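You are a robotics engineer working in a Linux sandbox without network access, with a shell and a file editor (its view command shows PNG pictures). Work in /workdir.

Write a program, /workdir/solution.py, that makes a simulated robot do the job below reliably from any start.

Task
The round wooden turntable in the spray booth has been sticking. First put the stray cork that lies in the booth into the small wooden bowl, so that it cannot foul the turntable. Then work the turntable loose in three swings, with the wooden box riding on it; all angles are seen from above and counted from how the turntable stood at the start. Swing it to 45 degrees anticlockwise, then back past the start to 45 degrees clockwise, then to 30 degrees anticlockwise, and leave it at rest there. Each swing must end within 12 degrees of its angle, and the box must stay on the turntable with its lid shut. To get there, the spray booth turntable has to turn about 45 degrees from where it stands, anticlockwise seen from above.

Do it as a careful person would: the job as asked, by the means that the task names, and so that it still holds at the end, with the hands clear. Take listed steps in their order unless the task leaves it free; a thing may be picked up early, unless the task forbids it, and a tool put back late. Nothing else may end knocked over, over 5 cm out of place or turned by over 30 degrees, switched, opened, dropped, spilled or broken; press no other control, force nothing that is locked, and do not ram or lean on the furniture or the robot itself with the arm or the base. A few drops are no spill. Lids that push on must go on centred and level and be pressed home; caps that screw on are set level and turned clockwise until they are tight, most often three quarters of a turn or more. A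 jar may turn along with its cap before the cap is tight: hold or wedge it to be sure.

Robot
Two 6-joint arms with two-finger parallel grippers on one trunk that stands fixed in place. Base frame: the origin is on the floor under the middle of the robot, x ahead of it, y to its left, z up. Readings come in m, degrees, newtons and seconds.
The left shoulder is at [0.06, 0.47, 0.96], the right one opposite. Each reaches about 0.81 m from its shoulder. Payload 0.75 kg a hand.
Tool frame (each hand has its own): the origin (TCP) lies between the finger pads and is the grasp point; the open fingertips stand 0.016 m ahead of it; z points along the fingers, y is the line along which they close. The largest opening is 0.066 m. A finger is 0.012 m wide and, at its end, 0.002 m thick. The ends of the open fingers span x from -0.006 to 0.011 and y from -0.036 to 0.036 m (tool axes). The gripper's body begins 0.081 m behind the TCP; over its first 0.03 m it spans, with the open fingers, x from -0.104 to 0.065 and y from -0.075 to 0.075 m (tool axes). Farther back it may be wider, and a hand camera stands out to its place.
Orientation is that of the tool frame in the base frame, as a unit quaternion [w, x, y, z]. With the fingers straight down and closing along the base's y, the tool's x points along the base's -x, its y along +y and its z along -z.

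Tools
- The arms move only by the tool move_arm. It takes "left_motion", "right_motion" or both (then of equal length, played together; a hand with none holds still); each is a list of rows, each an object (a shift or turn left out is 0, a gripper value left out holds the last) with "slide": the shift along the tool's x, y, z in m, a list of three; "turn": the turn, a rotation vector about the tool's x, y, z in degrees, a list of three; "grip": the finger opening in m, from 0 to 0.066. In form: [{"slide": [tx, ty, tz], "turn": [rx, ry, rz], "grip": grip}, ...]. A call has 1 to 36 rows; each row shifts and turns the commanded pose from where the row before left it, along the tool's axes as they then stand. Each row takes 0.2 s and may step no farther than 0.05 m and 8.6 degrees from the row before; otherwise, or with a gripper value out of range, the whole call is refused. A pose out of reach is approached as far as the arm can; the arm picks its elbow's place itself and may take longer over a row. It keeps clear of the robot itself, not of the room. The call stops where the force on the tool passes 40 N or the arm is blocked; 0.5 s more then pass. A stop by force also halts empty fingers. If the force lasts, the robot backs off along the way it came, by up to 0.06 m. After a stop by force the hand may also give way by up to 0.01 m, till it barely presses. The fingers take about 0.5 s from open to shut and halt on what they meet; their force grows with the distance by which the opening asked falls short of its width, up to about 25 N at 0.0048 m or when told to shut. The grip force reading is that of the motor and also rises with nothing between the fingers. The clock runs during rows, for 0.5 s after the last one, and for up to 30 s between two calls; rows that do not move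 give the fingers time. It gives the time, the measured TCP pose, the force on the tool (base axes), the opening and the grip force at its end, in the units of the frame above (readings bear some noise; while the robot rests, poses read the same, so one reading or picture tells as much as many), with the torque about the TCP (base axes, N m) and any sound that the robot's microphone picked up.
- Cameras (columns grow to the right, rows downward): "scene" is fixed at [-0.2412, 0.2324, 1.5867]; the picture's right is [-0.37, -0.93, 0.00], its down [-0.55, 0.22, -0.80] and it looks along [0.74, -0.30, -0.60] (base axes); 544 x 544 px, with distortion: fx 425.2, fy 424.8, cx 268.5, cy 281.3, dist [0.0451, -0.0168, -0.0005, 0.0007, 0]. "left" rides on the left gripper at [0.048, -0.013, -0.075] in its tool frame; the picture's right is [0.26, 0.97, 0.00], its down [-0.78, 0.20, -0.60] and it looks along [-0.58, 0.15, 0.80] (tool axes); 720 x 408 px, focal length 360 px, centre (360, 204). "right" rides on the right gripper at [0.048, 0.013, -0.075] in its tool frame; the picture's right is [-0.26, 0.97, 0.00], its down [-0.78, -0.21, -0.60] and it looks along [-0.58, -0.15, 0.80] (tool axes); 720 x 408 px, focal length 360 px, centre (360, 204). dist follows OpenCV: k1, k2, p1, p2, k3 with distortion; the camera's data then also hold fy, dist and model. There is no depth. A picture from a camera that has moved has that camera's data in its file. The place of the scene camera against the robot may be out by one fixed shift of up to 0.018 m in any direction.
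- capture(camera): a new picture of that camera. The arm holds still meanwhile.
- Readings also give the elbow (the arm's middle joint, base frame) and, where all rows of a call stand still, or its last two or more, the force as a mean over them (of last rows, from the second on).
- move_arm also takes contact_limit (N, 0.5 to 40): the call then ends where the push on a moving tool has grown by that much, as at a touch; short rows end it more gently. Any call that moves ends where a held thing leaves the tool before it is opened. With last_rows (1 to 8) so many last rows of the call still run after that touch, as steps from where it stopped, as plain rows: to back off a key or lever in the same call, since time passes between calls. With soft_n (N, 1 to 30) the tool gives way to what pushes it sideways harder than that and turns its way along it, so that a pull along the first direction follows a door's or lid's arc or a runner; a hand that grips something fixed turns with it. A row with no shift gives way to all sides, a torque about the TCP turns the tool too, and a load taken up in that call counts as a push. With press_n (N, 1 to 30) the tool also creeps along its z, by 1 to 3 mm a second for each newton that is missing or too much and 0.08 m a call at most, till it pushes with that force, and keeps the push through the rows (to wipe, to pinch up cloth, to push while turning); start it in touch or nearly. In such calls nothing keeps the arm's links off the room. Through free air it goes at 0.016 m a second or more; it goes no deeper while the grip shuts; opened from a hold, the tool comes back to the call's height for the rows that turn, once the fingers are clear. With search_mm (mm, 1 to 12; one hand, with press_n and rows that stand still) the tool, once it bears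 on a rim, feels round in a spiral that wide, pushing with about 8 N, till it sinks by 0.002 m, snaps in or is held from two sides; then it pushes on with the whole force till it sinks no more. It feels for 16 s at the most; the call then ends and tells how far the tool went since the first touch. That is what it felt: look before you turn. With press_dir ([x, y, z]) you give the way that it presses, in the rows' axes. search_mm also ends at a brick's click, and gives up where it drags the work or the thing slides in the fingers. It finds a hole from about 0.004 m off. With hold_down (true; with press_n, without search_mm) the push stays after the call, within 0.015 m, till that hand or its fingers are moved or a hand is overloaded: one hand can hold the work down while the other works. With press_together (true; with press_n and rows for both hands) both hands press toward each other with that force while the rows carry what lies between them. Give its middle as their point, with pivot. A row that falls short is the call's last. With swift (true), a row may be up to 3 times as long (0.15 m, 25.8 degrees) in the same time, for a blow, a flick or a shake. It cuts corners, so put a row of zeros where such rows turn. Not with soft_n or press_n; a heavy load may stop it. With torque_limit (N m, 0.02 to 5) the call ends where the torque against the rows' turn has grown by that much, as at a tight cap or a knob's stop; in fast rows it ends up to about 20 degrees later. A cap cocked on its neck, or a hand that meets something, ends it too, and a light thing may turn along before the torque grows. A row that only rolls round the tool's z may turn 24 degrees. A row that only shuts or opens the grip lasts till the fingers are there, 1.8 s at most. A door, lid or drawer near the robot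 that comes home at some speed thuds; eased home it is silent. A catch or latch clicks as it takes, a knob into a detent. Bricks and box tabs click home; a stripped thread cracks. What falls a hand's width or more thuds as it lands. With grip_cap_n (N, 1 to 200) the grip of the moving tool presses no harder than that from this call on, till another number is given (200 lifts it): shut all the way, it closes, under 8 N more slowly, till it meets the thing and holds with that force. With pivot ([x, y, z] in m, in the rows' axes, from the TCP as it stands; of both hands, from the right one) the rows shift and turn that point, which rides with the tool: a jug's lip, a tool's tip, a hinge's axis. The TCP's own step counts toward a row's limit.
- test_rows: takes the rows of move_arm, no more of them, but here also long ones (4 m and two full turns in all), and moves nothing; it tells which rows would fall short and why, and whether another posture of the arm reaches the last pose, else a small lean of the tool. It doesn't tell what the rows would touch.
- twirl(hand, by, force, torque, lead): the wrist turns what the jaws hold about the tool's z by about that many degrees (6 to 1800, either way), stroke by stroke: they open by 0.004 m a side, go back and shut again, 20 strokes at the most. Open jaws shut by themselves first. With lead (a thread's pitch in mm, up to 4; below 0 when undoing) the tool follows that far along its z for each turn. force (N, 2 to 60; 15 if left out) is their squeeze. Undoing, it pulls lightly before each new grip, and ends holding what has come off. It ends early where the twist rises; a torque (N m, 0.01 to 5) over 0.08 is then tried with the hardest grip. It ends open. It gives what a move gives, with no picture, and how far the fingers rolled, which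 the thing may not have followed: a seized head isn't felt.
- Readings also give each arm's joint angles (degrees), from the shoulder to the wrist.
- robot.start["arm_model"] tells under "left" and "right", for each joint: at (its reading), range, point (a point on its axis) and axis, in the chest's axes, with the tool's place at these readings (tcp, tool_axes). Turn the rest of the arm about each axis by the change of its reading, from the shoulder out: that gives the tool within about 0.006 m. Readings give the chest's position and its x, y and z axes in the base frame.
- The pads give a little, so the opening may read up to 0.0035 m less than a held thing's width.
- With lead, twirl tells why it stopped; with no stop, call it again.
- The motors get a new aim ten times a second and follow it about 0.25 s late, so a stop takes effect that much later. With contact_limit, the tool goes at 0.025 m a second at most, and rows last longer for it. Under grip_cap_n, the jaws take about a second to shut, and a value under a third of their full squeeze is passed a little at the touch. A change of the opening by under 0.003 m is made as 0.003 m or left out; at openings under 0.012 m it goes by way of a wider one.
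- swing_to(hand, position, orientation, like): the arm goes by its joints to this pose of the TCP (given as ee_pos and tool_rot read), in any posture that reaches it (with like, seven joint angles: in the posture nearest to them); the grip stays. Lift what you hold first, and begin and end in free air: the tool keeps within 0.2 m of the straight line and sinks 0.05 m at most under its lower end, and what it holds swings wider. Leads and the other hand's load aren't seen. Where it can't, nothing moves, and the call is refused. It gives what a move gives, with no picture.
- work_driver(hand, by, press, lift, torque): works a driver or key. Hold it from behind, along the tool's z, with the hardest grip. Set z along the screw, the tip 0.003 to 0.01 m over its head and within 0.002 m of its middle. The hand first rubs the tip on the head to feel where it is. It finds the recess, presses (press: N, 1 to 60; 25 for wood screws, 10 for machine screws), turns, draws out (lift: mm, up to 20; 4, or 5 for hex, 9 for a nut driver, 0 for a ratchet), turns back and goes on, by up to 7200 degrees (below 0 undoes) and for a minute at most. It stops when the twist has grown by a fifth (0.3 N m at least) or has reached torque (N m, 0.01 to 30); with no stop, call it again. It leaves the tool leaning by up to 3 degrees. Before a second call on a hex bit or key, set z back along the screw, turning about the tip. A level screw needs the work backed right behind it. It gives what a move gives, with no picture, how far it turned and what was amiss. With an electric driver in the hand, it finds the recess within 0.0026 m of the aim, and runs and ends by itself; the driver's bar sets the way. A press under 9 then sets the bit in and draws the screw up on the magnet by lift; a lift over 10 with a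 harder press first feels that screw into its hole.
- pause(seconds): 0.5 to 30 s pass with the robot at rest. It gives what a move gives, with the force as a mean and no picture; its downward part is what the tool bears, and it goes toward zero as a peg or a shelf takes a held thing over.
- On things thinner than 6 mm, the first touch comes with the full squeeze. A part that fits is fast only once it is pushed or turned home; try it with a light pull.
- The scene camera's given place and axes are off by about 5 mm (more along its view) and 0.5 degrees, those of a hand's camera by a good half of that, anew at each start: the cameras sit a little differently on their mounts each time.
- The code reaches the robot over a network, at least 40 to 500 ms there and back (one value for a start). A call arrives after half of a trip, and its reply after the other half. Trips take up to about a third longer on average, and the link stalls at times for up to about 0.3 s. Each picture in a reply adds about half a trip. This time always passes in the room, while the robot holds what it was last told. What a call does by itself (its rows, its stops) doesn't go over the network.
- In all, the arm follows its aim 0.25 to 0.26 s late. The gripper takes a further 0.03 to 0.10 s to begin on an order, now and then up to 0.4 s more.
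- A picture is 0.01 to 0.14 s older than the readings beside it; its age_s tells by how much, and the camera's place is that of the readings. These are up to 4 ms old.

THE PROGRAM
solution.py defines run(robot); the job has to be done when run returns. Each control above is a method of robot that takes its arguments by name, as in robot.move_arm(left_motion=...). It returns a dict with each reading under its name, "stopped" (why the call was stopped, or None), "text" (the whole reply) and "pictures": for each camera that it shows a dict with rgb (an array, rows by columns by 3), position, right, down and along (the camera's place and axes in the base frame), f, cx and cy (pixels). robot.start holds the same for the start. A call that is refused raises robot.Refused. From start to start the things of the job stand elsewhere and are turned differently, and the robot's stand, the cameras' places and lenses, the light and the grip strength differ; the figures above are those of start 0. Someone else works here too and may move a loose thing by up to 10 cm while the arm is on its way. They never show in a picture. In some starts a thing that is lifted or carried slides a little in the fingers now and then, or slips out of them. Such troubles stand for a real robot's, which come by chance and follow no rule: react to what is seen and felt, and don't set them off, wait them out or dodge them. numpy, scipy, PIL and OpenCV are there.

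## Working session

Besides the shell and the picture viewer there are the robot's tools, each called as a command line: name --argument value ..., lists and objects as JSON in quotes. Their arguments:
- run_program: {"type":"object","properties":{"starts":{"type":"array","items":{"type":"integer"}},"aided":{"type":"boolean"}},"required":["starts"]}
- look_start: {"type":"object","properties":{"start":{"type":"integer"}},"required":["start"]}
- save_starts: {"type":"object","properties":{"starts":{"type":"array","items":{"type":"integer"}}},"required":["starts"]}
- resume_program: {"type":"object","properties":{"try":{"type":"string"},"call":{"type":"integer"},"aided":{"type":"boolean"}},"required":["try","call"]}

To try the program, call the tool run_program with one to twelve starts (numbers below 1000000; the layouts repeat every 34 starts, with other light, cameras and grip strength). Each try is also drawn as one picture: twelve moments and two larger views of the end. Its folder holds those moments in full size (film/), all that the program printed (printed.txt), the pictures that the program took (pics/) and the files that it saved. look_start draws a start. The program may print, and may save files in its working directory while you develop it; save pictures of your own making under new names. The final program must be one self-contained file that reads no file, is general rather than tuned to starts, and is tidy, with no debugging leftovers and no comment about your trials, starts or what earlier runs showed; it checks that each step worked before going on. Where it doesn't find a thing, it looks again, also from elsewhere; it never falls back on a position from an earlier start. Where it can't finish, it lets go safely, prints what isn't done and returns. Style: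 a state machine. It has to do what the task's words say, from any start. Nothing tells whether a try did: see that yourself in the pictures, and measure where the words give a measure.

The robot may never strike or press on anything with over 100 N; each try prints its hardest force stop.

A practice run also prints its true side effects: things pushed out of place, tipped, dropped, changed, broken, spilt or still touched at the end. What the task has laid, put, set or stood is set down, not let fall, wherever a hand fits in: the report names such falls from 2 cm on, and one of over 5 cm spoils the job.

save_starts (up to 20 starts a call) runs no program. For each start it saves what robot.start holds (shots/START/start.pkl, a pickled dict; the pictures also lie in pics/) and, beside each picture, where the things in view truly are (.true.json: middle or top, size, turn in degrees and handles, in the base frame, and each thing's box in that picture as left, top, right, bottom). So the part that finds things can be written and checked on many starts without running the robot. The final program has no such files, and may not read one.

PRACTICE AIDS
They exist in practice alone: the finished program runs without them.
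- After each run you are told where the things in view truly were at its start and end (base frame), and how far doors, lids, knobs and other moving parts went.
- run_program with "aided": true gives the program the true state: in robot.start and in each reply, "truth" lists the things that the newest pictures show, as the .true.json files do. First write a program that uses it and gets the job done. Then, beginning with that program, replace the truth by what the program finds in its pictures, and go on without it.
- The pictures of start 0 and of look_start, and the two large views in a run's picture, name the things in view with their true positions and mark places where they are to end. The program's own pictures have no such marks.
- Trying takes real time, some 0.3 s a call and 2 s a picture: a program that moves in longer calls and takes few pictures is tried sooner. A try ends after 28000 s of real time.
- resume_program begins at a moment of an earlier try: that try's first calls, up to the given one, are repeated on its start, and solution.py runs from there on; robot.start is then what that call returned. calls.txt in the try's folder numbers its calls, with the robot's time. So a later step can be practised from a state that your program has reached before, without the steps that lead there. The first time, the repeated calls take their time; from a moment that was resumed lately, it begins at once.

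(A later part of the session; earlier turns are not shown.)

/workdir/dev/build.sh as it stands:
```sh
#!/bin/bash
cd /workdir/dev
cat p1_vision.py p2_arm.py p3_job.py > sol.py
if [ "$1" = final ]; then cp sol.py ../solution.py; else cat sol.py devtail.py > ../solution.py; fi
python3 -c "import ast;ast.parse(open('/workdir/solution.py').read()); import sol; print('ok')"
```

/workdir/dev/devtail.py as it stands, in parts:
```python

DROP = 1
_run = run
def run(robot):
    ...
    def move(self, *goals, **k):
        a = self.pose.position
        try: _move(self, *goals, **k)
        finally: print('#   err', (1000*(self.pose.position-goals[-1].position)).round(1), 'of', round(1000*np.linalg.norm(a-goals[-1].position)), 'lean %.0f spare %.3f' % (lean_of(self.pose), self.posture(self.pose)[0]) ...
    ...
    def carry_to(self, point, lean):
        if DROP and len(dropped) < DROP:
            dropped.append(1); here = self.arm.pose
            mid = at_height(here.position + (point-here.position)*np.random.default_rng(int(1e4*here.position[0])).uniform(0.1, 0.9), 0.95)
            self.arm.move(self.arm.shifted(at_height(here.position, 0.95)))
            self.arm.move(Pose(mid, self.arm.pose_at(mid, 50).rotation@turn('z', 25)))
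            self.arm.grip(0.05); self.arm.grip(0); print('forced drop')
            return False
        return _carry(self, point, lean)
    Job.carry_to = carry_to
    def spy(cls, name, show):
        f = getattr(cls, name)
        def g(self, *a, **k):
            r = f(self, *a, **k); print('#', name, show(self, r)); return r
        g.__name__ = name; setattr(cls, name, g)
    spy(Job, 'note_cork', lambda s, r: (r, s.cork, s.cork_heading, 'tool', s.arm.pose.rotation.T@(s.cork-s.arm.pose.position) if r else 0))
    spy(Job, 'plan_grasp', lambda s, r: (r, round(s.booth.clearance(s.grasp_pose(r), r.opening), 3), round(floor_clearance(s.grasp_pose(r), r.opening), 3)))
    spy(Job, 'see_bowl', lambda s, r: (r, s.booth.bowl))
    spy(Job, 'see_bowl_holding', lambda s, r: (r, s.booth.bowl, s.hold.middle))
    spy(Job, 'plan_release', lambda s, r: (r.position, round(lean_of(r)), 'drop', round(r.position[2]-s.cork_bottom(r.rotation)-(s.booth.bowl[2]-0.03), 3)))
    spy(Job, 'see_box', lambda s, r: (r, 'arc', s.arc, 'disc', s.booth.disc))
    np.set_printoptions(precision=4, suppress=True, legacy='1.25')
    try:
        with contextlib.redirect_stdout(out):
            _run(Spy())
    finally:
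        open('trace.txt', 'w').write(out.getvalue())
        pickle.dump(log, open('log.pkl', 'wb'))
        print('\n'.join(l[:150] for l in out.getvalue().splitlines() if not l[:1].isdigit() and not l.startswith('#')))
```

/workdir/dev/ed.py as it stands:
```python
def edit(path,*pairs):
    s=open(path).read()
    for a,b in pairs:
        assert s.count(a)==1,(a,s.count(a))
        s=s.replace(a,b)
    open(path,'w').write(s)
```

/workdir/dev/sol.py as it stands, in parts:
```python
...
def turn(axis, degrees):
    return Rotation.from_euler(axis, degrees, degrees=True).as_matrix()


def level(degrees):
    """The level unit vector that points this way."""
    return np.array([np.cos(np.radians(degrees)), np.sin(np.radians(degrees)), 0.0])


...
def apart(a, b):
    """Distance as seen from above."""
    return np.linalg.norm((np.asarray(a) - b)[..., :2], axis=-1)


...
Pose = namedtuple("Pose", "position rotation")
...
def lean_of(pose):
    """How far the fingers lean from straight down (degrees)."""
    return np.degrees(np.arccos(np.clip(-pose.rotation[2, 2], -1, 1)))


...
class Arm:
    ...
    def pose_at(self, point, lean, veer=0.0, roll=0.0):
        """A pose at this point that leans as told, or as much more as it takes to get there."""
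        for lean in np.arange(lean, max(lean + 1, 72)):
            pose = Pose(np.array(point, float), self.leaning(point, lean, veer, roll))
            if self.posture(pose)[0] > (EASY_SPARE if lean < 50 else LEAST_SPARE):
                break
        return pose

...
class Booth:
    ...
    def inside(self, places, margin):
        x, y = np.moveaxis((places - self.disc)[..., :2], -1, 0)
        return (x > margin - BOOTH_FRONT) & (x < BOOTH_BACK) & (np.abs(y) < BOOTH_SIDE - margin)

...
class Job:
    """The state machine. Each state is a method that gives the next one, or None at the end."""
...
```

```bash
cd /workdir && for s in 15 2 4 7 9 19; do echo == $s; grep -E "forced|note_cork|plan_grasp|plan_release|see_bowl |cap check_cork|cap find_cork|cap refind" runs/012_start$s/trace.txt | cut -c1-190; done
```

```text
== 15
# see_bowl (False, array([ 0.5934, -0.0009,  0.909 ]))
15 cap find_cork/survey/look/picture | cork [0.493, 0.189, 0.887] 0 bowl [0.587, 0.001, 0.891] tt 0.0
17 cap find_cork/see_cork/look_at/look/picture | cork [0.493, 0.189, 0.887] 0 bowl [0.587, 0.001, 0.891] tt 0.0
# note_cork (True, array([0.4914, 0.1929, 0.8802]), None, 'tool', array([-0.065 ,  0.0098,  0.1254]))
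# plan_grasp (Grasp(lean=26.0, veer=0.0, roll=0.0, opening=0.066), 0.055, 0.006)
# note_cork (True, array([0.4932, 0.1921, 0.8817]), None, 'tool', array([-0.0132,  0.0032,  0.0873]))
# note_cork (True, array([0.4945, 0.1907, 0.8818]), None, 'tool', array([-0.0031, -0.0007,  0.0515]))
# note_cork (True, array([0.4953, 0.1896, 0.8824]), None, 'tool', array([-0.0002, -0.0018,  0.0105]))
forced drop
33 cap check_cork/see_bowl/look_at/look/picture | cork [0.547, 0.096, 0.887] 0 bowl [0.587, 0.001, 0.891] tt 0.0
# see_bowl (False, array([ 0.6  , -0.004,  0.909]))
35 cap check_cork/see_bowl/look_at/look/picture | cork [0.547, 0.096, 0.887] 0 bowl [0.587, 0.001, 0.891] tt 0.0
37 cap check_cork/see_bowl/look_at/look/picture | cork [0.547, 0.096, 0.887] 0 bowl [0.587, 0.001, 0.891] tt 0.0
39 cap check_cork/see_bowl/look_at/look/picture | cork [0.547, 0.096, 0.887] 0 bowl [0.587, 0.001, 0.891] tt 0.0
# see_bowl (False, array([0.5932, 0.0002, 0.909 ]))
41 cap find_cork/survey/look/picture | cork [0.547, 0.096, 0.887] 0 bowl [0.587, 0.001, 0.891] tt 0.0
43 cap find_cork/see_cork/look_at/look/picture | cork [0.547, 0.096, 0.887] 0 bowl [0.587, 0.001, 0.891] tt 0.0
# note_cork (True, array([0.5454, 0.1007, 0.8813]), None, 'tool', array([-0.0731,  0.0109,  0.1249]))
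# plan_grasp (Grasp(lean=26.0, veer=0.0, roll=0.0, opening=0.066), 0.033, 0.006)
# note_cork (True, array([0.5476, 0.0996, 0.8816]), None, 'tool', array([-0.0163,  0.0042,  0.0869]))
# note_cork (True, array([0.6004, 0.109 , 0.8827]), None, 'tool', array([-0.0335,  0.0364,  0.0661]))
49 cap refind_cork/see_cork/look_at/look/picture | cork [0.619, 0.113, 0.887] 0 bowl [0.587, 0.001, 0.891] tt 0.0
# note_cork (True, array([0.6179, 0.1161, 0.8819]), None, 'tool', array([-0.0662,  0.0354,  0.125 ]))
# plan_grasp (Grasp(lean=30.0, veer=30.0, roll=60.0, opening=0.052), 0.013, -0.004)
# note_cork (True, array([0.6224, 0.1212, 0.8844]), None, 'tool', array([-0.0264,  0.009 ,  0.0928]))
# note_cork (True, array([0.6214, 0.1195, 0.8829]), None, 'tool', array([-0.0005, -0.0002,  0.0486]))
# note_cork (True, array([0.6217, 0.1188, 0.8826]), None, 'tool', array([0.0015, 0.0044, 0.0149]))
# plan_release (array([0.5921, 0.0072, 0.9049]), 40, 'drop', 0.004)
# plan_release (array([0.5953, 0.0085, 0.9049]), 40, 'drop', 0.004)
76 cap check_cork/see_bowl/look_at/look/picture | cork [0.602, 0.0, 0.894] 0 bowl [0.587, 0.001, 0.891] tt 0.0
# see_bowl (True, array([ 0.5938, -0.0008,  0.909 ]))
== 2
# see_bowl (False, array([ 0.5752, -0.0812,  0.909 ]))
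15 cap find_cork/survey/look/picture | cork [0.58, 0.046, 0.887] 0 bowl [0.577, -0.079, 0.891] tt 0.0
17 cap find_cork/see_cork/look_at/look/picture | cork [0.58, 0.046, 0.887] 0 bowl [0.577, -0.079, 0.891] tt 0.0
# note_cork (True, array([0.5831, 0.0392, 0.8911]), None, 'tool', array([-0.0334,  0.0113,  0.1144]))
# plan_grasp (Grasp(lean=30.0, veer=0.0, roll=0.0, opening=0.066), 0.033, 0.006)
# note_cork (True, array([0.5824, 0.0418, 0.8924]), None, 'tool', array([-0.0247,  0.0015,  0.082 ]))
# note_cork (True, array([0.5813, 0.0416, 0.8915]), None, 'tool', array([-0.0018, -0.0005,  0.052 ]))
# note_cork (True, array([0.5818, 0.0428, 0.8908]), None, 'tool', array([0.0003, 0.0014, 0.0093]))
forced drop
35 cap check_cork/see_bowl/look_at/look/picture | cork [0.577, -0.002, 0.887] 0 bowl [0.577, -0.079, 0.891] tt 0.0
# see_bowl (False, array([ 0.5737, -0.0792,  0.909 ]))
37 cap check_cork/see_bowl/look_at/look/picture | cork [0.577, -0.002, 0.887] 0 bowl [0.577, -0.079, 0.891] tt 0.0
# see_bowl (False, array([ 0.5726, -0.0768,  0.909 ]))
39 cap find_cork/survey/look/picture | cork [0.577, -0.002, 0.887] 0 bowl [0.577, -0.079, 0.891] tt 0.0
41 cap find_cork/see_cork/look_at/look/picture | cork [0.577, -0.002, 0.887] 0 bowl [0.577, -0.079, 0.891] tt 0.0
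# note_cork (True, array([ 0.5812, -0.0099,  0.8899]), None, 'tool', array([-0.0205,  0.013 ,  0.1198]))
# plan_grasp (Grasp(lean=46.0, veer=-30.0, roll=0.0, opening=0.066), 0.006, 0.005)
# note_cork (True, array([ 0.582 , -0.0057,  0.8931]), None, 'tool', array([-0.0255,  0.0024,  0.079 ]))
# note_cork (True, array([ 0.5814, -0.0065,  0.8921]), None, 'tool', array([-0.0015,  0.002 ,  0.0523]))
# note_cork (True, array([ 0.5788, -0.0035,  0.8943]), None, 'tool', array([ 0.0028, -0.0027,  0.0053]))
# plan_release (array([ 0.574 , -0.0776,  0.9279]), 58, 'drop', 0.016)
# plan_release (array([ 0.5581, -0.0777,  0.926 ]), 55, 'drop', 0.014)
64 cap check_cork/see_bowl/look_at/look/picture | cork [0.56, -0.078, 0.894] 0 bowl [0.577, -0.079, 0.891] tt 0.0
# see_bowl (True, array([ 0.574 , -0.0793,  0.909 ]))
== 4
# see_bowl (False, array([0.5935, 0.027 , 0.909 ]))
16 cap find_cork/survey/look/picture | cork [0.39, 0.247, 0.887] 0 bowl [0.586, 0.028, 0.891] tt 0.0
18 cap find_cork/see_cork/look_at/look/picture | cork [0.39, 0.247, 0.887] 0 bowl [0.586, 0.028, 0.891] tt 0.0
# note_cork (True, array([0.3888, 0.2515, 0.8799]), None, 'tool', array([-0.0643,  0.004 ,  0.1289]))
# plan_grasp (Grasp(lean=26.0, veer=0.0, roll=0.0, opening=0.066), 0.057, 0.006)
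# note_cork (True, array([0.3922, 0.2491, 0.8817]), None, 'tool', array([-0.0129,  0.0019,  0.0889]))
# note_cork (True, array([0.3924, 0.247 , 0.8823]), None, 'tool', array([-0.0029, -0.0034,  0.0511]))
# note_cork (True, array([0.3938, 0.2442, 0.883 ]), None, 'tool', array([-0.0009,  0.    ,  0.0114]))
forced drop
34 cap check_cork/see_bowl/look_at/look/picture | cork [0.487, 0.158, 0.887] 0 bowl [0.586, 0.028, 0.891] tt 0.0
# see_bowl (False, array([0.5935, 0.0273, 0.909 ]))
36 cap check_cork/see_bowl/look_at/look/picture | cork [0.487, 0.158, 0.887] 0 bowl [0.586, 0.028, 0.891] tt 0.0
# see_bowl (False, array([0.5929, 0.029 , 0.909 ]))
38 cap find_cork/survey/look/picture | cork [0.487, 0.158, 0.887] 0 bowl [0.586, 0.028, 0.891] tt 0.0
40 cap find_cork/see_cork/look_at/look/picture | cork [0.487, 0.158, 0.887] 0 bowl [0.586, 0.028, 0.891] tt 0.0
# note_cork (True, array([0.4856, 0.1611, 0.8803]), None, 'tool', array([-0.0713,  0.0088,  0.1269]))
# plan_grasp (Grasp(lean=18.0, veer=30.0, roll=30.0, opening=0.066), 0.008, 0.002)
# note_cork (True, array([0.4947, 0.1644, 0.8851]), None, 'tool', array([-0.0242,  0.0092,  0.0902]))
# note_cork (True, array([0.493 , 0.1622, 0.8835]), None, 'tool', array([-0.0028, -0.0018,  0.051 ]))
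# note_cork (True, array([0.4926, 0.1601, 0.8844]), None, 'tool', array([ 0.0044, -0.0003,  0.0115]))
# plan_release (array([0.5805, 0.0348, 0.9099]), 32, 'drop', 0.002)
# plan_release (array([0.589 , 0.0353, 0.9102]), 35, 'drop', 0.002)
62 cap check_cork/see_bowl/look_at/look/picture | cork [0.595, 0.03, 0.894] 0 bowl [0.586, 0.028, 0.891] tt 0.0
# see_bowl (True, array([0.5931, 0.0266, 0.909 ]))
== 7
# see_bowl (False, array([ 0.5423, -0.0266,  0.909 ]))
15 cap find_cork/survey/look/picture | cork [0.394, 0.094, 0.887] 0 bowl [0.542, -0.024, 0.891] tt 0.0
17 cap find_cork/see_cork/look_at/look/picture | cork [0.394, 0.094, 0.887] 0 bowl [0.542, -0.024, 0.891] tt 0.0
# note_cork (True, array([0.3935, 0.0924, 0.8872]), None, 'tool', array([-0.0568,  0.0237,  0.1213]))
# plan_grasp (Grasp(lean=26.0, veer=0.0, roll=0.0, opening=0.066), 0.061, 0.006)
# note_cork (True, array([0.3954, 0.0944, 0.8874]), None, 'tool', array([-0.0194,  0.0045,  0.0848]))
# note_cork (True, array([0.3957, 0.0947, 0.8874]), None, 'tool', array([-0.0013,  0.0001,  0.0519]))
# note_cork (True, array([0.3967, 0.0959, 0.8882]), None, 'tool', array([0.0014, 0.0015, 0.0094]))
forced drop
33 cap check_cork/see_bowl/look_at/look/picture | cork [0.443, 0.057, 0.887] 0 bowl [0.542, -0.024, 0.891] tt 0.0
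# see_bowl (False, array([ 0.5419, -0.0273,  0.909 ]))
35 cap check_cork/see_bowl/look_at/look/picture | cork [0.443, 0.057, 0.887] 0 bowl [0.542, -0.024, 0.891] tt 0.0
# see_bowl (False, array([ 0.5416, -0.026 ,  0.909 ]))
37 cap find_cork/survey/look/picture | cork [0.443, 0.057, 0.887] 0 bowl [0.542, -0.024, 0.891] tt 0.0
39 cap find_cork/see_cork/look_at/look/picture | cork [0.443, 0.057, 0.887] 0 bowl [0.542, -0.024, 0.891] tt 0.0
# note_cork (True, array([0.4428, 0.0558, 0.8874]), None, 'tool', array([-0.0564,  0.0241,  0.118 ]))
# plan_grasp (Grasp(lean=26.0, veer=0.0, roll=0.0, opening=0.066), 0.049, 0.006)
# note_cork (True, array([0.445 , 0.0579, 0.8873]), None, 'tool', array([-0.021 ,  0.005 ,  0.0842]))
# note_cork (True, array([0.4451, 0.0584, 0.8878]), None, 'tool', array([-0.0023, -0.0011,  0.0508]))
# note_cork (True, array([0.4462, 0.0592, 0.8877]), None, 'tool', array([0.0017, 0.0016, 0.0114]))
# plan_release (array([ 0.5411, -0.0194,  0.9087]), 35, 'drop', 0.002)
# plan_release (array([ 0.5361, -0.0198,  0.9103]), 32, 'drop', 0.002)
61 cap check_cork/see_bowl/look_at/look/picture | cork [0.537, -0.025, 0.894] 0 bowl [0.542, -0.024, 0.891] tt 0.0
# see_bowl (True, array([ 0.5408, -0.0265,  0.909 ]))
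== 9
# see_bowl (False, array([ 0.6026, -0.0189,  0.909 ]))
16 cap find_cork/survey/look/picture | cork [0.501, 0.12, 0.887] 0 bowl [0.598, -0.016, 0.891] tt 0.0
18 cap find_cork/see_cork/look_at/look/picture | cork [0.501, 0.12, 0.887] 0 bowl [0.598, -0.016, 0.891] tt 0.0
# note_cork (True, array([0.4974, 0.1243, 0.8839]), None, 'tool', array([-0.0688,  0.0282,  0.1237]))
# plan_grasp (Grasp(lean=18.0, veer=30.0, roll=45.0, opening=0.052), 0.011, 0.002)
# note_cork (True, array([0.4989, 0.1288, 0.8842]), None, 'tool', array([-0.0229,  0.0066,  0.0883]))
# note_cork (True, array([0.5017, 0.1286, 0.8851]), None, 'tool', array([-0.006 , -0.0032,  0.0498]))
# note_cork (True, array([0.5037, 0.1281, 0.8856]), None, 'tool', array([-0.0009,  0.0012,  0.0117]))
forced drop
35 cap check_cork/see_bowl/look_at/look/picture | cork [0.546, 0.06, 0.887] 0 bowl [0.598, -0.016, 0.891] tt 0.0
# see_bowl (False, array([ 0.6029, -0.0198,  0.909 ]))
37 cap check_cork/see_bowl/look_at/look/picture | cork [0.546, 0.06, 0.887] 0 bowl [0.598, -0.016, 0.891] tt 0.0
39 cap check_cork/see_bowl/look_at/look/picture | cork [0.546, 0.06, 0.887] 0 bowl [0.598, -0.016, 0.891] tt 0.0
# see_bowl (False, array([ 0.5994, -0.0162,  0.909 ]))
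41 cap find_cork/survey/look/picture | cork [0.546, 0.06, 0.887] 0 bowl [0.598, -0.016, 0.891] tt 0.0
43 cap find_cork/see_cork/look_at/look/picture | cork [0.546, 0.06, 0.887] 0 bowl [0.598, -0.016, 0.891] tt 0.0
# note_cork (True, array([0.5418, 0.0656, 0.8845]), None, 'tool', array([-0.0791,  0.0262,  0.1227]))
# plan_grasp (Grasp(lean=50.0, veer=30.0, roll=0.0, opening=0.052), 0.008, 0.004)
# note_cork (True, array([0.5594, 0.0786, 0.8858]), None, 'tool', array([-0.0242,  0.0191,  0.0967]))
# note_cork (True, array([0.5602, 0.075 , 0.886 ]), None, 'tool', array([-0.0064, -0.0044,  0.0508]))
# note_cork (True, array([0.5588, 0.0734, 0.8869]), None, 'tool', array([ 0.0032, -0.0015,  0.0077]))
# plan_release (array([ 0.6009, -0.0085,  0.9055]), 45, 'drop', 0.008)
# plan_release (array([ 0.5995, -0.0079,  0.9068]), 45, 'drop', 0.01)
66 cap check_cork/see_bowl/look_at/look/picture | cork [0.591, -0.013, 0.894] 0 bowl [0.598, -0.016, 0.891] tt 0.0
# see_bowl (True, array([ 0.6015, -0.0203,  0.909 ]))
== 19
# see_bowl (False, array([0.4675, 0.0765, 0.909 ]))
15 cap find_cork/survey/look/picture | cork [0.638, 0.032, 0.887] 0 bowl [0.463, 0.087, 0.891] tt 0.0
17 cap find_cork/see_cork/look_at/look/picture | cork [0.638, 0.032, 0.887] 0 bowl [0.463, 0.087, 0.891] tt 0.0
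# note_cork (True, array([0.6374, 0.032 , 0.8912]), None, 'tool', array([-0.0347,  0.0271,  0.121 ]))
# plan_grasp (Grasp(lean=42.0, veer=0.0, roll=0.0, opening=0.066), 0.007, 0.005)
# note_cork (True, array([0.6421, 0.0384, 0.8898]), None, 'tool', array([-0.0238,  0.0086,  0.087 ]))
# note_cork (True, array([0.6433, 0.0359, 0.8893]), None, 'tool', array([-0.0027, -0.0019,  0.0512]))
# note_cork (True, array([0.6448, 0.0356, 0.8886]), None, 'tool', array([0.0006, 0.0024, 0.0108]))
forced drop
35 cap check_cork/see_bowl/look_at/look/picture | cork [0.475, 0.099, 0.894] 0 bowl [0.463, 0.087, 0.891] tt 0.0
# see_bowl (True, array([0.4654, 0.0782, 0.909 ]))
```

```bash
cd /workdir/dev && python3 - <<'E'
from ed import edit
edit('devtail.py',
("self.arm.move(Pose(mid, self.arm.pose_at(mid, 50).rotation@turn('z', 25)))", "self.arm.move(self.arm.pose_at(mid, lean_of(here)+58, veer=np.random.default_rng(int(1e4*here.position[1]**2)).uniform(-25, 25)))"),
("uniform(0.1, 0.9)", "uniform(0.0, 0.35)"))
E
./build.sh
```

```text
ok
```

run_program --starts '[38,41,49,36]' --aided true

```text
start 38: the program ran to its end; ended at 152 s after 99 calls; force stops 0; side effects: none; picture: runs/013_start38/film.png
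truly, at the start (base frame, m): bottle cork middle [0.39, 0.247, 0.887], turned 69.0 degrees; nut bowl middle [0.586, 0.028, 0.891], turned 48.0 degrees; spray booth turntable middle [0.64, 0.25, 0.906], turned to 0.0 degrees (shut 0.0, open 360.0); settled paint tin middle [0.42, -0.45, 0.927], turned -90.0 degrees; spray booth fan switch middle [0.331, -0.18, 1.156], turned to -0.0 degrees (shut 0.0, open 50.0); tin shaker door middle [0.629, -0.454, 1.101], turned to 0.0 degrees (shut 0.0, open 110.0); keepsake box lid middle [0.638, 0.25, 0.996], turned to -0.0 degrees (shut 0.0, open 100.0); keepsake box middle [0.64, 0.25, 0.954], turned -90.0 degrees; tin shaker stop button middle [0.634, -0.472, 0.912], slid to -0.0 (shut 0.0, open 0.004); tin shaker start button middle [0.634, -0.428, 0.912], slid to -0.0 (shut 0.0, open 0.004)
truly, at the end (base frame, m): bottle cork middle [0.597, 0.027, 0.893], turned 54.0 degrees; nut bowl middle [0.586, 0.028, 0.891], turned 48.0 degrees; spray booth turntable middle [0.64, 0.25, 0.906], turned to 26.4 degrees (shut 0.0, open 360.0); settled paint tin middle [0.42, -0.45, 0.927], turned -90.0 degrees; spray booth fan switch middle [0.331, -0.18, 1.156], turned to -0.0 degrees (shut 0.0, open 50.0); tin shaker door middle [0.629, -0.454, 1.101], turned to 0.0 degrees (shut 0.0, open 110.0); keepsake box lid middle [0.638, 0.249, 0.996], turned to -0.0 degrees (shut 0.0, open 100.0); keepsake box middle [0.64, 0.25, 0.954], turned -64.0 degrees; tin shaker stop button middle [0.634, -0.472, 0.912], slid to -0.0 (shut 0.0, open 0.004); tin shaker start button middle [0.634, -0.428, 0.912], slid to -0.0 (shut 0.0, open 0.004)
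truly, parts that move: spray booth turntable turns from 0 (shut) to 360 (open) degrees: 0 at the start, -43.3 to 44.8 on the way, 26.4 at the end; spray booth fan switch turns from 0 (shut) to 50 (open) degrees: -0 at the start, -0 to -0 on the way, -0 at the end; tin shaker door turns from 0 (shut) to 110 (open) degrees: 0 at the start, 0 to 0 on the way, 0 at the end; keepsake box lid turns from 0 (shut) to 100 (open) degrees: -0 at the start, -0 to -0 on the way, -0 at the end; tin shaker stop button slides from 0 (shut) to 4 (open) mm: -0 at the start, -0 to -0 on the way, -0 at the end; tin shaker start button slides from 0 (shut) to 4 (open) mm: -0 at the start, -0 to -0 on the way, -0 at the end; lacquer spray can button slides from 0 (shut) to 3 (open) mm: -0 at the start, -0 to -0 on the way, -0 at the end
forced drop
The cork has left the fingers; looking for it.
The swing to 45 degrees ended at 44.
The swing to -45 degrees ended at -42.
The swing to 30 degrees ended at 27.
Done: the cork is in the bowl and the turntable has made its three swings.

start 41: the program ran to its end; ended at 169 s after 93 calls; force stops 0; side effects: none; picture: runs/013_start41/film.png
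truly, at the start (base frame, m): bottle cork middle [0.394, 0.094, 0.887], turned -70.0 degrees; nut bowl middle [0.542, -0.024, 0.891], turned -109.0 degrees; spray booth turntable middle [0.59, 0.3, 0.906], turned to 0.0 degrees (shut 0.0, open 360.0); settled paint tin middle [0.37, -0.4, 0.927], turned -90.0 degrees; keepsake box lid middle [0.588, 0.3, 0.996], turned to -0.0 degrees (shut 0.0, open 100.0); tin shaker door middle [0.579, -0.404, 1.101], turned to 0.0 degrees (shut 0.0, open 110.0); keepsake box middle [0.59, 0.3, 0.954], turned -90.0 degrees; spray booth fan switch middle [0.281, -0.13, 1.156], turned to -0.0 degrees (shut 0.0, open 50.0); tin shaker stop button middle [0.584, -0.422, 0.912], slid to -0.0 (shut 0.0, open 0.004); tin shaker start button middle [0.584, -0.378, 0.912], slid to -0.0 (shut 0.0, open 0.004); resin inlay tile middle [0.38, -0.8, 0.888], turned -82.0 degrees; curing box door middle [0.579, -0.805, 1.066], turned to 0.0 degrees (shut 0.0, open 110.0)
truly, at the end (base frame, m): bottle cork middle [0.535, -0.024, 0.894], turned -68.0 degrees; nut bowl middle [0.541, -0.024, 0.891], turned -109.0 degrees; spray booth turntable middle [0.59, 0.3, 0.906], turned to 26.0 degrees (shut 0.0, open 360.0); settled paint tin middle [0.37, -0.4, 0.927], turned -90.0 degrees; tin shaker door middle [0.579, -0.404, 1.101], turned to 0.0 degrees (shut 0.0, open 110.0); spray booth fan switch middle [0.281, -0.13, 1.156], turned to -0.0 degrees (shut 0.0, open 50.0); keepsake box lid middle [0.588, 0.299, 0.996], turned to -0.0 degrees (shut 0.0, open 100.0); tin shaker stop button middle [0.584, -0.422, 0.912], slid to -0.0 (shut 0.0, open 0.004); tin shaker start button middle [0.584, -0.378, 0.912], slid to -0.0 (shut 0.0, open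 0.004); keepsake box middle [0.59, 0.3, 0.954], turned -64.0 degrees; resin inlay tile middle [0.38, -0.8, 0.888], turned -82.0 degrees; curing box door middle [0.579, -0.805, 1.066], turned to 0.0 degrees (shut 0.0, open 110.0)
truly, parts that move: spray booth turntable turns from 0 (shut) to 360 (open) degrees: 0 at the start, -44.3 to 43.7 on the way, 26 at the end; keepsake box lid turns from 0 (shut) to 100 (open) degrees: -0 at the start, -0 to -0 on the way, -0 at the end; tin shaker door turns from 0 (shut) to 110 (open) degrees: 0 at the start, 0 to 0 on the way, 0 at the end; spray booth fan switch turns from 0 (shut) to 50 (open) degrees: -0 at the start, -0 to -0 on the way, -0 at the end; tin shaker stop button slides from 0 (shut) to 4 (open) mm: -0 at the start, -0 to -0 on the way, -0 at the end; tin shaker start button slides from 0 (shut) to 4 (open) mm: -0 at the start, -0 to -0 on the way, -0 at the end; curing box door turns from 0 (shut) to 110 (open) degrees: 0 at the start, 0 to 0 on the way, 0 at the end; lacquer spray can button slides from 0 (shut) to 3 (open) mm: -0 at the start, -0 to -0 on the way, -0 at the end
forced drop
The cork has left the fingers; looking for it.
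The swing to 45 degrees ended at 41.
The swing to -45 degrees ended at -42.
The swing to 30 degrees ended at 25.
Done: the cork is in the bowl and the turntable has made its three swings.

start 49: the program ran to its end; ended at 198 s after 93 calls; force stops 0; side effects: none; picture: runs/013_start49/film.png
truly, at the start (base frame, m): bottle cork middle [0.493, 0.189, 0.887], turned -20.0 degrees; nut bowl middle [0.587, 0.001, 0.891], turned -3.0 degrees; spray booth turntable middle [0.74, 0.25, 0.906], turned to 0.0 degrees (shut 0.0, open 360.0); settled paint tin middle [0.52, -0.45, 0.927], turned -90.0 degrees; spray booth fan switch middle [0.431, -0.18, 1.156], turned to -0.0 degrees (shut 0.0, open 50.0); keepsake box lid middle [0.738, 0.25, 0.996], turned to -0.0 degrees (shut 0.0, open 100.0); keepsake box middle [0.74, 0.25, 0.954], turned -90.0 degrees; tin shaker door middle [0.729, -0.454, 1.101], turned to 0.0 degrees (shut 0.0, open 110.0)
truly, at the end (base frame, m): bottle cork middle [0.597, -0.001, 0.894], turned -24.0 degrees; nut bowl middle [0.587, 0.001, 0.891], turned -3.0 degrees; spray booth turntable middle [0.74, 0.25, 0.906], turned to 28.6 degrees (shut 0.0, open 360.0); settled paint tin middle [0.52, -0.45, 0.927], turned -90.0 degrees; spray booth fan switch middle [0.431, -0.18, 1.156], turned to -0.0 degrees (shut 0.0, open 50.0); keepsake box lid middle [0.738, 0.249, 0.996], turned to -0.0 degrees (shut 0.0, open 100.0); keepsake box middle [0.74, 0.25, 0.954], turned -61.0 degrees; tin shaker door middle [0.729, -0.454, 1.101], turned to 0.0 degrees (shut 0.0, open 110.0)
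truly, parts that move: spray booth turntable turns from 0 (shut) to 360 (open) degrees: 0 at the start, -43.2 to 45.1 on the way, 28.6 at the end; spray booth fan switch turns from 0 (shut) to 50 (open) degrees: -0 at the start, -0 to -0 on the way, -0 at the end; keepsake box lid turns from 0 (shut) to 100 (open) degrees: -0 at the start, -0 to -0 on the way, -0 at the end; tin shaker door turns from 0 (shut) to 110 (open) degrees: 0 at the start, 0 to 0 on the way, 0 at the end; lacquer spray can button slides from 0 (shut) to 3 (open) mm: -0 at the start, -0 to -0 on the way, -0 at the end
forced drop
The cork has left the fingers; looking for it.
The swing to 45 degrees ended at 44.
The swing to -45 degrees ended at -42.
The swing to 30 degrees ended at 30.
Done: the cork is in the bowl and the turntable has made its three swings.

start 36: the program ran to its end; ended at 210 s after 99 calls; force stops 0; side effects: none; picture: runs/013_start36/film.png
truly, at the start (base frame, m): bottle cork middle [0.58, 0.046, 0.887], turned -115.0 degrees; nut bowl middle [0.577, -0.079, 0.891], turned -172.0 degrees; spray booth turntable middle [0.74, 0.25, 0.906], turned to 0.0 degrees (shut 0.0, open 360.0); spray booth fan switch middle [0.431, -0.18, 1.156], turned to -0.0 degrees (shut 0.0, open 50.0); keepsake box lid middle [0.738, 0.25, 0.996], turned to -0.0 degrees (shut 0.0, open 100.0); keepsake box middle [0.74, 0.25, 0.954], turned -90.0 degrees
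truly, at the end (base frame, m): bottle cork middle [0.567, -0.087, 0.894], turned -116.0 degrees; nut bowl middle [0.577, -0.079, 0.891], turned -172.0 degrees; spray booth turntable middle [0.74, 0.25, 0.906], turned to 25.8 degrees (shut 0.0, open 360.0); spray booth fan switch middle [0.431, -0.18, 1.156], turned to -0.0 degrees (shut 0.0, open 50.0); keepsake box lid middle [0.738, 0.249, 0.996], turned to -0.0 degrees (shut 0.0, open 100.0); keepsake box middle [0.74, 0.25, 0.954], turned -64.0 degrees; settled paint tin middle [0.52, -0.45, 0.927], turned -90.0 degrees
truly, parts that move: spray booth turntable turns from 0 (shut) to 360 (open) degrees: 0 at the start, -46.2 to 43.5 on the way, 25.8 at the end; spray booth fan switch turns from 0 (shut) to 50 (open) degrees: -0 at the start, -0 to -0 on the way, -0 at the end; keepsake box lid turns from 0 (shut) to 100 (open) degrees: -0 at the start, -0 to -0 on the way, -0 at the end; lacquer spray can button slides from 0 (shut) to 3 (open) mm: -0 at the start, -0 to -0 on the way, -0 at the end
forced drop
The cork has left the fingers; looking for it.
The swing to 45 degrees ended at 42.
The swing to -45 degrees ended at -42.
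The swing to 30 degrees ended at 26.
Done: the cork is in the bowl and the turntable has made its three swings.
```

```bash
cd /workdir && for s in 38 41 49 36; do echo == $s; sed -n '/forced/,$p' runs/013_start$s/trace.txt | grep -E "forced|note_cork|plan_grasp|plan_release|see_bowl |cap check_cork|cap find_cork|cap refind|take_cork/grip" | cut -c1-190; done
```

```text
== 38
forced drop
37 cap check_cork/see_bowl/look_at/look/picture | cork [0.426, 0.172, 0.886] 96 bowl [0.586, 0.028, 0.891] tt 0.0
# see_bowl (False, array([0.5916, 0.0277, 0.909 ]))
39 cap check_cork/see_bowl/look_at/look/picture | cork [0.426, 0.172, 0.886] 96 bowl [0.586, 0.028, 0.891] tt 0.0
# see_bowl (False, array([0.5942, 0.026 , 0.909 ]))
41 cap find_cork/survey/look/picture | cork [0.426, 0.172, 0.886] 96 bowl [0.586, 0.028, 0.891] tt 0.0
43 cap find_cork/see_cork/look_at/look/picture | cork [0.426, 0.172, 0.886] 96 bowl [0.586, 0.028, 0.891] tt 0.0
# note_cork (True, array([0.4279, 0.1739, 0.878 ]), 160, 'tool', array([-0.076 ,  0.006 ,  0.1318]))
# plan_grasp (Grasp(lean=10.0, veer=15.0, roll=0.0, opening=0.066), 0.021, 0.006)
# note_cork (True, array([0.4332, 0.1777, 0.8853]), 160, 'tool', array([-0.0146,  0.0102,  0.0827]))
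# note_cork (True, array([0.4323, 0.1766, 0.8844]), 160, 'tool', array([-0.0038, -0.0035,  0.0486]))
# note_cork (True, array([0.4335, 0.1731, 0.8859]), None, 'tool', array([-0.0051, -0.0015,  0.0075]))
# note_cork (True, array([0.4328, 0.1743, 0.8851]), 160, 'tool', array([0.0023, 0.0016, 0.0119]))
52 move take_cork/grip [0.4322, 0.1712, 0.8969] F [-2.0, 0.9, 2.3] 0.0293  t 71.5
53 move take_cork/grip [0.4324, 0.1713, 0.8969] F [-2.7, 2.5, 2.3] 0.0289  t 72.3
# plan_release (array([0.5815, 0.0337, 0.9057]), 32, 'drop', 0.002)
# plan_release (array([0.5912, 0.0331, 0.9059]), 35, 'drop', 0.002)
67 cap check_cork/see_bowl/look_at/look/picture | cork [0.597, 0.027, 0.893] 96 bowl [0.586, 0.028, 0.891] tt 0.0
# see_bowl (True, array([0.5914, 0.0284, 0.909 ]))
== 41
forced drop
33 cap check_cork/see_bowl/look_at/look/picture | cork [0.416, 0.066, 0.887] 0 bowl [0.542, -0.024, 0.891] tt 0.0
# see_bowl (False, array([ 0.5427, -0.0305,  0.909 ]))
35 cap check_cork/see_bowl/look_at/look/picture | cork [0.416, 0.066, 0.887] 0 bowl [0.542, -0.024, 0.891] tt 0.0
# see_bowl (False, array([ 0.5412, -0.0265,  0.909 ]))
37 cap find_cork/survey/look/picture | cork [0.416, 0.066, 0.887] 0 bowl [0.542, -0.024, 0.891] tt 0.0
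39 cap find_cork/see_cork/look_at/look/picture | cork [0.416, 0.066, 0.887] 0 bowl [0.542, -0.024, 0.891] tt 0.0
# note_cork (True, array([0.4145, 0.0639, 0.8877]), None, 'tool', array([-0.058 ,  0.0282,  0.1215]))
# plan_grasp (Grasp(lean=26.0, veer=0.0, roll=0.0, opening=0.066), 0.059, 0.006)
# note_cork (True, array([0.4174, 0.0654, 0.8874]), None, 'tool', array([-0.0222,  0.0047,  0.0843]))
# note_cork (True, array([0.418 , 0.0657, 0.8875]), None, 'tool', array([-0.0027, -0.0002,  0.0505]))
# note_cork (True, array([0.419 , 0.067 , 0.8886]), None, 'tool', array([0.0009, 0.    , 0.0087]))
46 move take_cork/grip [0.4177, 0.0673, 0.8974] F [-7.1, 7.5, 1.7] 0.0292  t 76.3
47 move take_cork/grip [0.4178, 0.0672, 0.8974] F [-6.4, 8.5, 1.8] 0.0286  t 77.3
# plan_release (array([ 0.5405, -0.0193,  0.9083]), 35, 'drop', 0.002)
# plan_release (array([ 0.5362, -0.0198,  0.9073]), 32, 'drop', 0.002)
61 cap check_cork/see_bowl/look_at/look/picture | cork [0.535, -0.024, 0.894] 0 bowl [0.541, -0.024, 0.891] tt 0.0
# see_bowl (True, array([ 0.5413, -0.0307,  0.909 ]))
== 49
forced drop
33 cap check_cork/see_bowl/look_at/look/picture | cork [0.508, 0.17, 0.887] 0 bowl [0.587, 0.001, 0.891] tt 0.0
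# see_bowl (False, array([ 0.5946, -0.0008,  0.909 ]))
35 cap check_cork/see_bowl/look_at/look/picture | cork [0.508, 0.17, 0.887] 0 bowl [0.587, 0.001, 0.891] tt 0.0
# see_bowl (False, array([ 0.5953, -0.0016,  0.909 ]))
37 cap find_cork/survey/look/picture | cork [0.508, 0.17, 0.887] 0 bowl [0.587, 0.001, 0.891] tt 0.0
39 cap find_cork/see_cork/look_at/look/picture | cork [0.508, 0.17, 0.887] 0 bowl [0.587, 0.001, 0.891] tt 0.0
# note_cork (True, array([0.5074, 0.1737, 0.8804]), None, 'tool', array([-0.0696,  0.0082,  0.1224]))
# plan_grasp (Grasp(lean=26.0, veer=0.0, roll=0.0, opening=0.066), 0.043, 0.006)
# note_cork (True, array([0.509 , 0.1732, 0.8811]), None, 'tool', array([-0.0107,  0.0025,  0.0894]))
# note_cork (True, array([0.5102, 0.1717, 0.8811]), None, 'tool', array([-0.0024, -0.0005,  0.0528]))
# note_cork (True, array([0.511 , 0.1699, 0.882 ]), None, 'tool', array([-0.0004, -0.0008,  0.0097]))
46 move take_cork/grip [0.5086, 0.1708, 0.8913] F [-6.7, 4.1, 1.9] 0.0289  t 91.7
47 move take_cork/grip [0.5091, 0.1715, 0.8914] F [-8.9, 7.9, 0.6] 0.0286  t 92.9
# plan_release (array([0.5847, 0.0077, 0.9017]), 38, 'drop', 0.002)
# plan_release (array([0.5934, 0.0052, 0.9032]), 40, 'drop', 0.004)
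61 cap check_cork/see_bowl/look_at/look/picture | cork [0.597, -0.001, 0.894] 0 bowl [0.587, 0.001, 0.891] tt 0.0
# see_bowl (True, array([ 0.5946, -0.0006,  0.909 ]))
== 36
forced drop
36 cap check_cork/see_bowl/look_at/look/picture | cork [0.592, 0.026, 0.887] 0 bowl [0.577, -0.079, 0.891] tt 0.0
# see_bowl (False, array([ 0.5716, -0.0783,  0.909 ]))
38 cap check_cork/see_bowl/look_at/look/picture | cork [0.592, 0.026, 0.887] 0 bowl [0.577, -0.079, 0.891] tt 0.0
# see_bowl (False, array([ 0.5704, -0.0758,  0.909 ]))
40 cap find_cork/survey/look/picture | cork [0.592, 0.026, 0.887] 0 bowl [0.577, -0.079, 0.891] tt 0.0
42 cap find_cork/see_cork/look_at/look/picture | cork [0.592, 0.026, 0.887] 0 bowl [0.577, -0.079, 0.891] tt 0.0
# note_cork (True, array([0.5921, 0.02  , 0.8926]), None, 'tool', array([-0.0233,  0.0103,  0.112 ]))
# plan_grasp (Grasp(lean=38.0, veer=-15.0, roll=0.0, opening=0.066), 0.021, 0.005)
# note_cork (True, array([0.5924, 0.0249, 0.8954]), None, 'tool', array([-0.0259,  0.0054,  0.0813]))
# note_cork (True, array([0.5919, 0.0225, 0.893 ]), None, 'tool', array([-0.0007, -0.0022,  0.053 ]))
# note_cork (True, array([0.5923, 0.0226, 0.8919]), None, 'tool', array([-0.0003,  0.0007,  0.0108]))
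51 move take_cork/grip [0.5877, 0.0266, 0.8985] F [-23.5, 17.4, -0.3] 0.0302  t 103.9
52 move take_cork/grip [0.5885, 0.0262, 0.898] F [10.0, -6.9, 4.9] 0.0298  t 105.5
# plan_release (array([ 0.5737, -0.0774,  0.9267]), 58, 'drop', 0.016)
# plan_release (array([ 0.5563, -0.0764,  0.9251]), 53, 'drop', 0.014)
67 cap check_cork/see_bowl/look_at/look/picture | cork [0.567, -0.087, 0.894] 0 bowl [0.577, -0.079, 0.891] tt 0.0
# see_bowl (True, array([ 0.5724, -0.0789,  0.909 ]))
```

```bash
cd /workdir/dev && python3 - <<'E'
from ed import edit
edit('devtail.py',
("DROP = 1\n", "DROP = 0\nFAKE_BOWL = 1\n"),
("    Job.carry_to = carry_to\n", """    Job.carry_to = carry_to
    _take = Job.take_cork; faked = []
    def take_cork(self):
        nxt = _take(self)
        if FAKE_BOWL and self.hold is not None and not faked:
            faked.append(1); rng = np.random.default_rng(int(1e4*self.cork[0]))
            for _ in range(200):
                p = self.booth.bowl + rng.uniform(0.06, 0.1)*level(rng.uniform(0, 360))
                if apart(p, self.booth.disc) > 0.23 and self.booth.inside(p, 0.06) and apart(p, self.arm.shoulder) < 0.76: break
            print('fake bowl offset', (p-self.booth.bowl).round(3)); self.booth.bowl = p
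        return nxt
    Job.take_cork = take_cork
"""))
E
./build.sh
```

```text
ok
```

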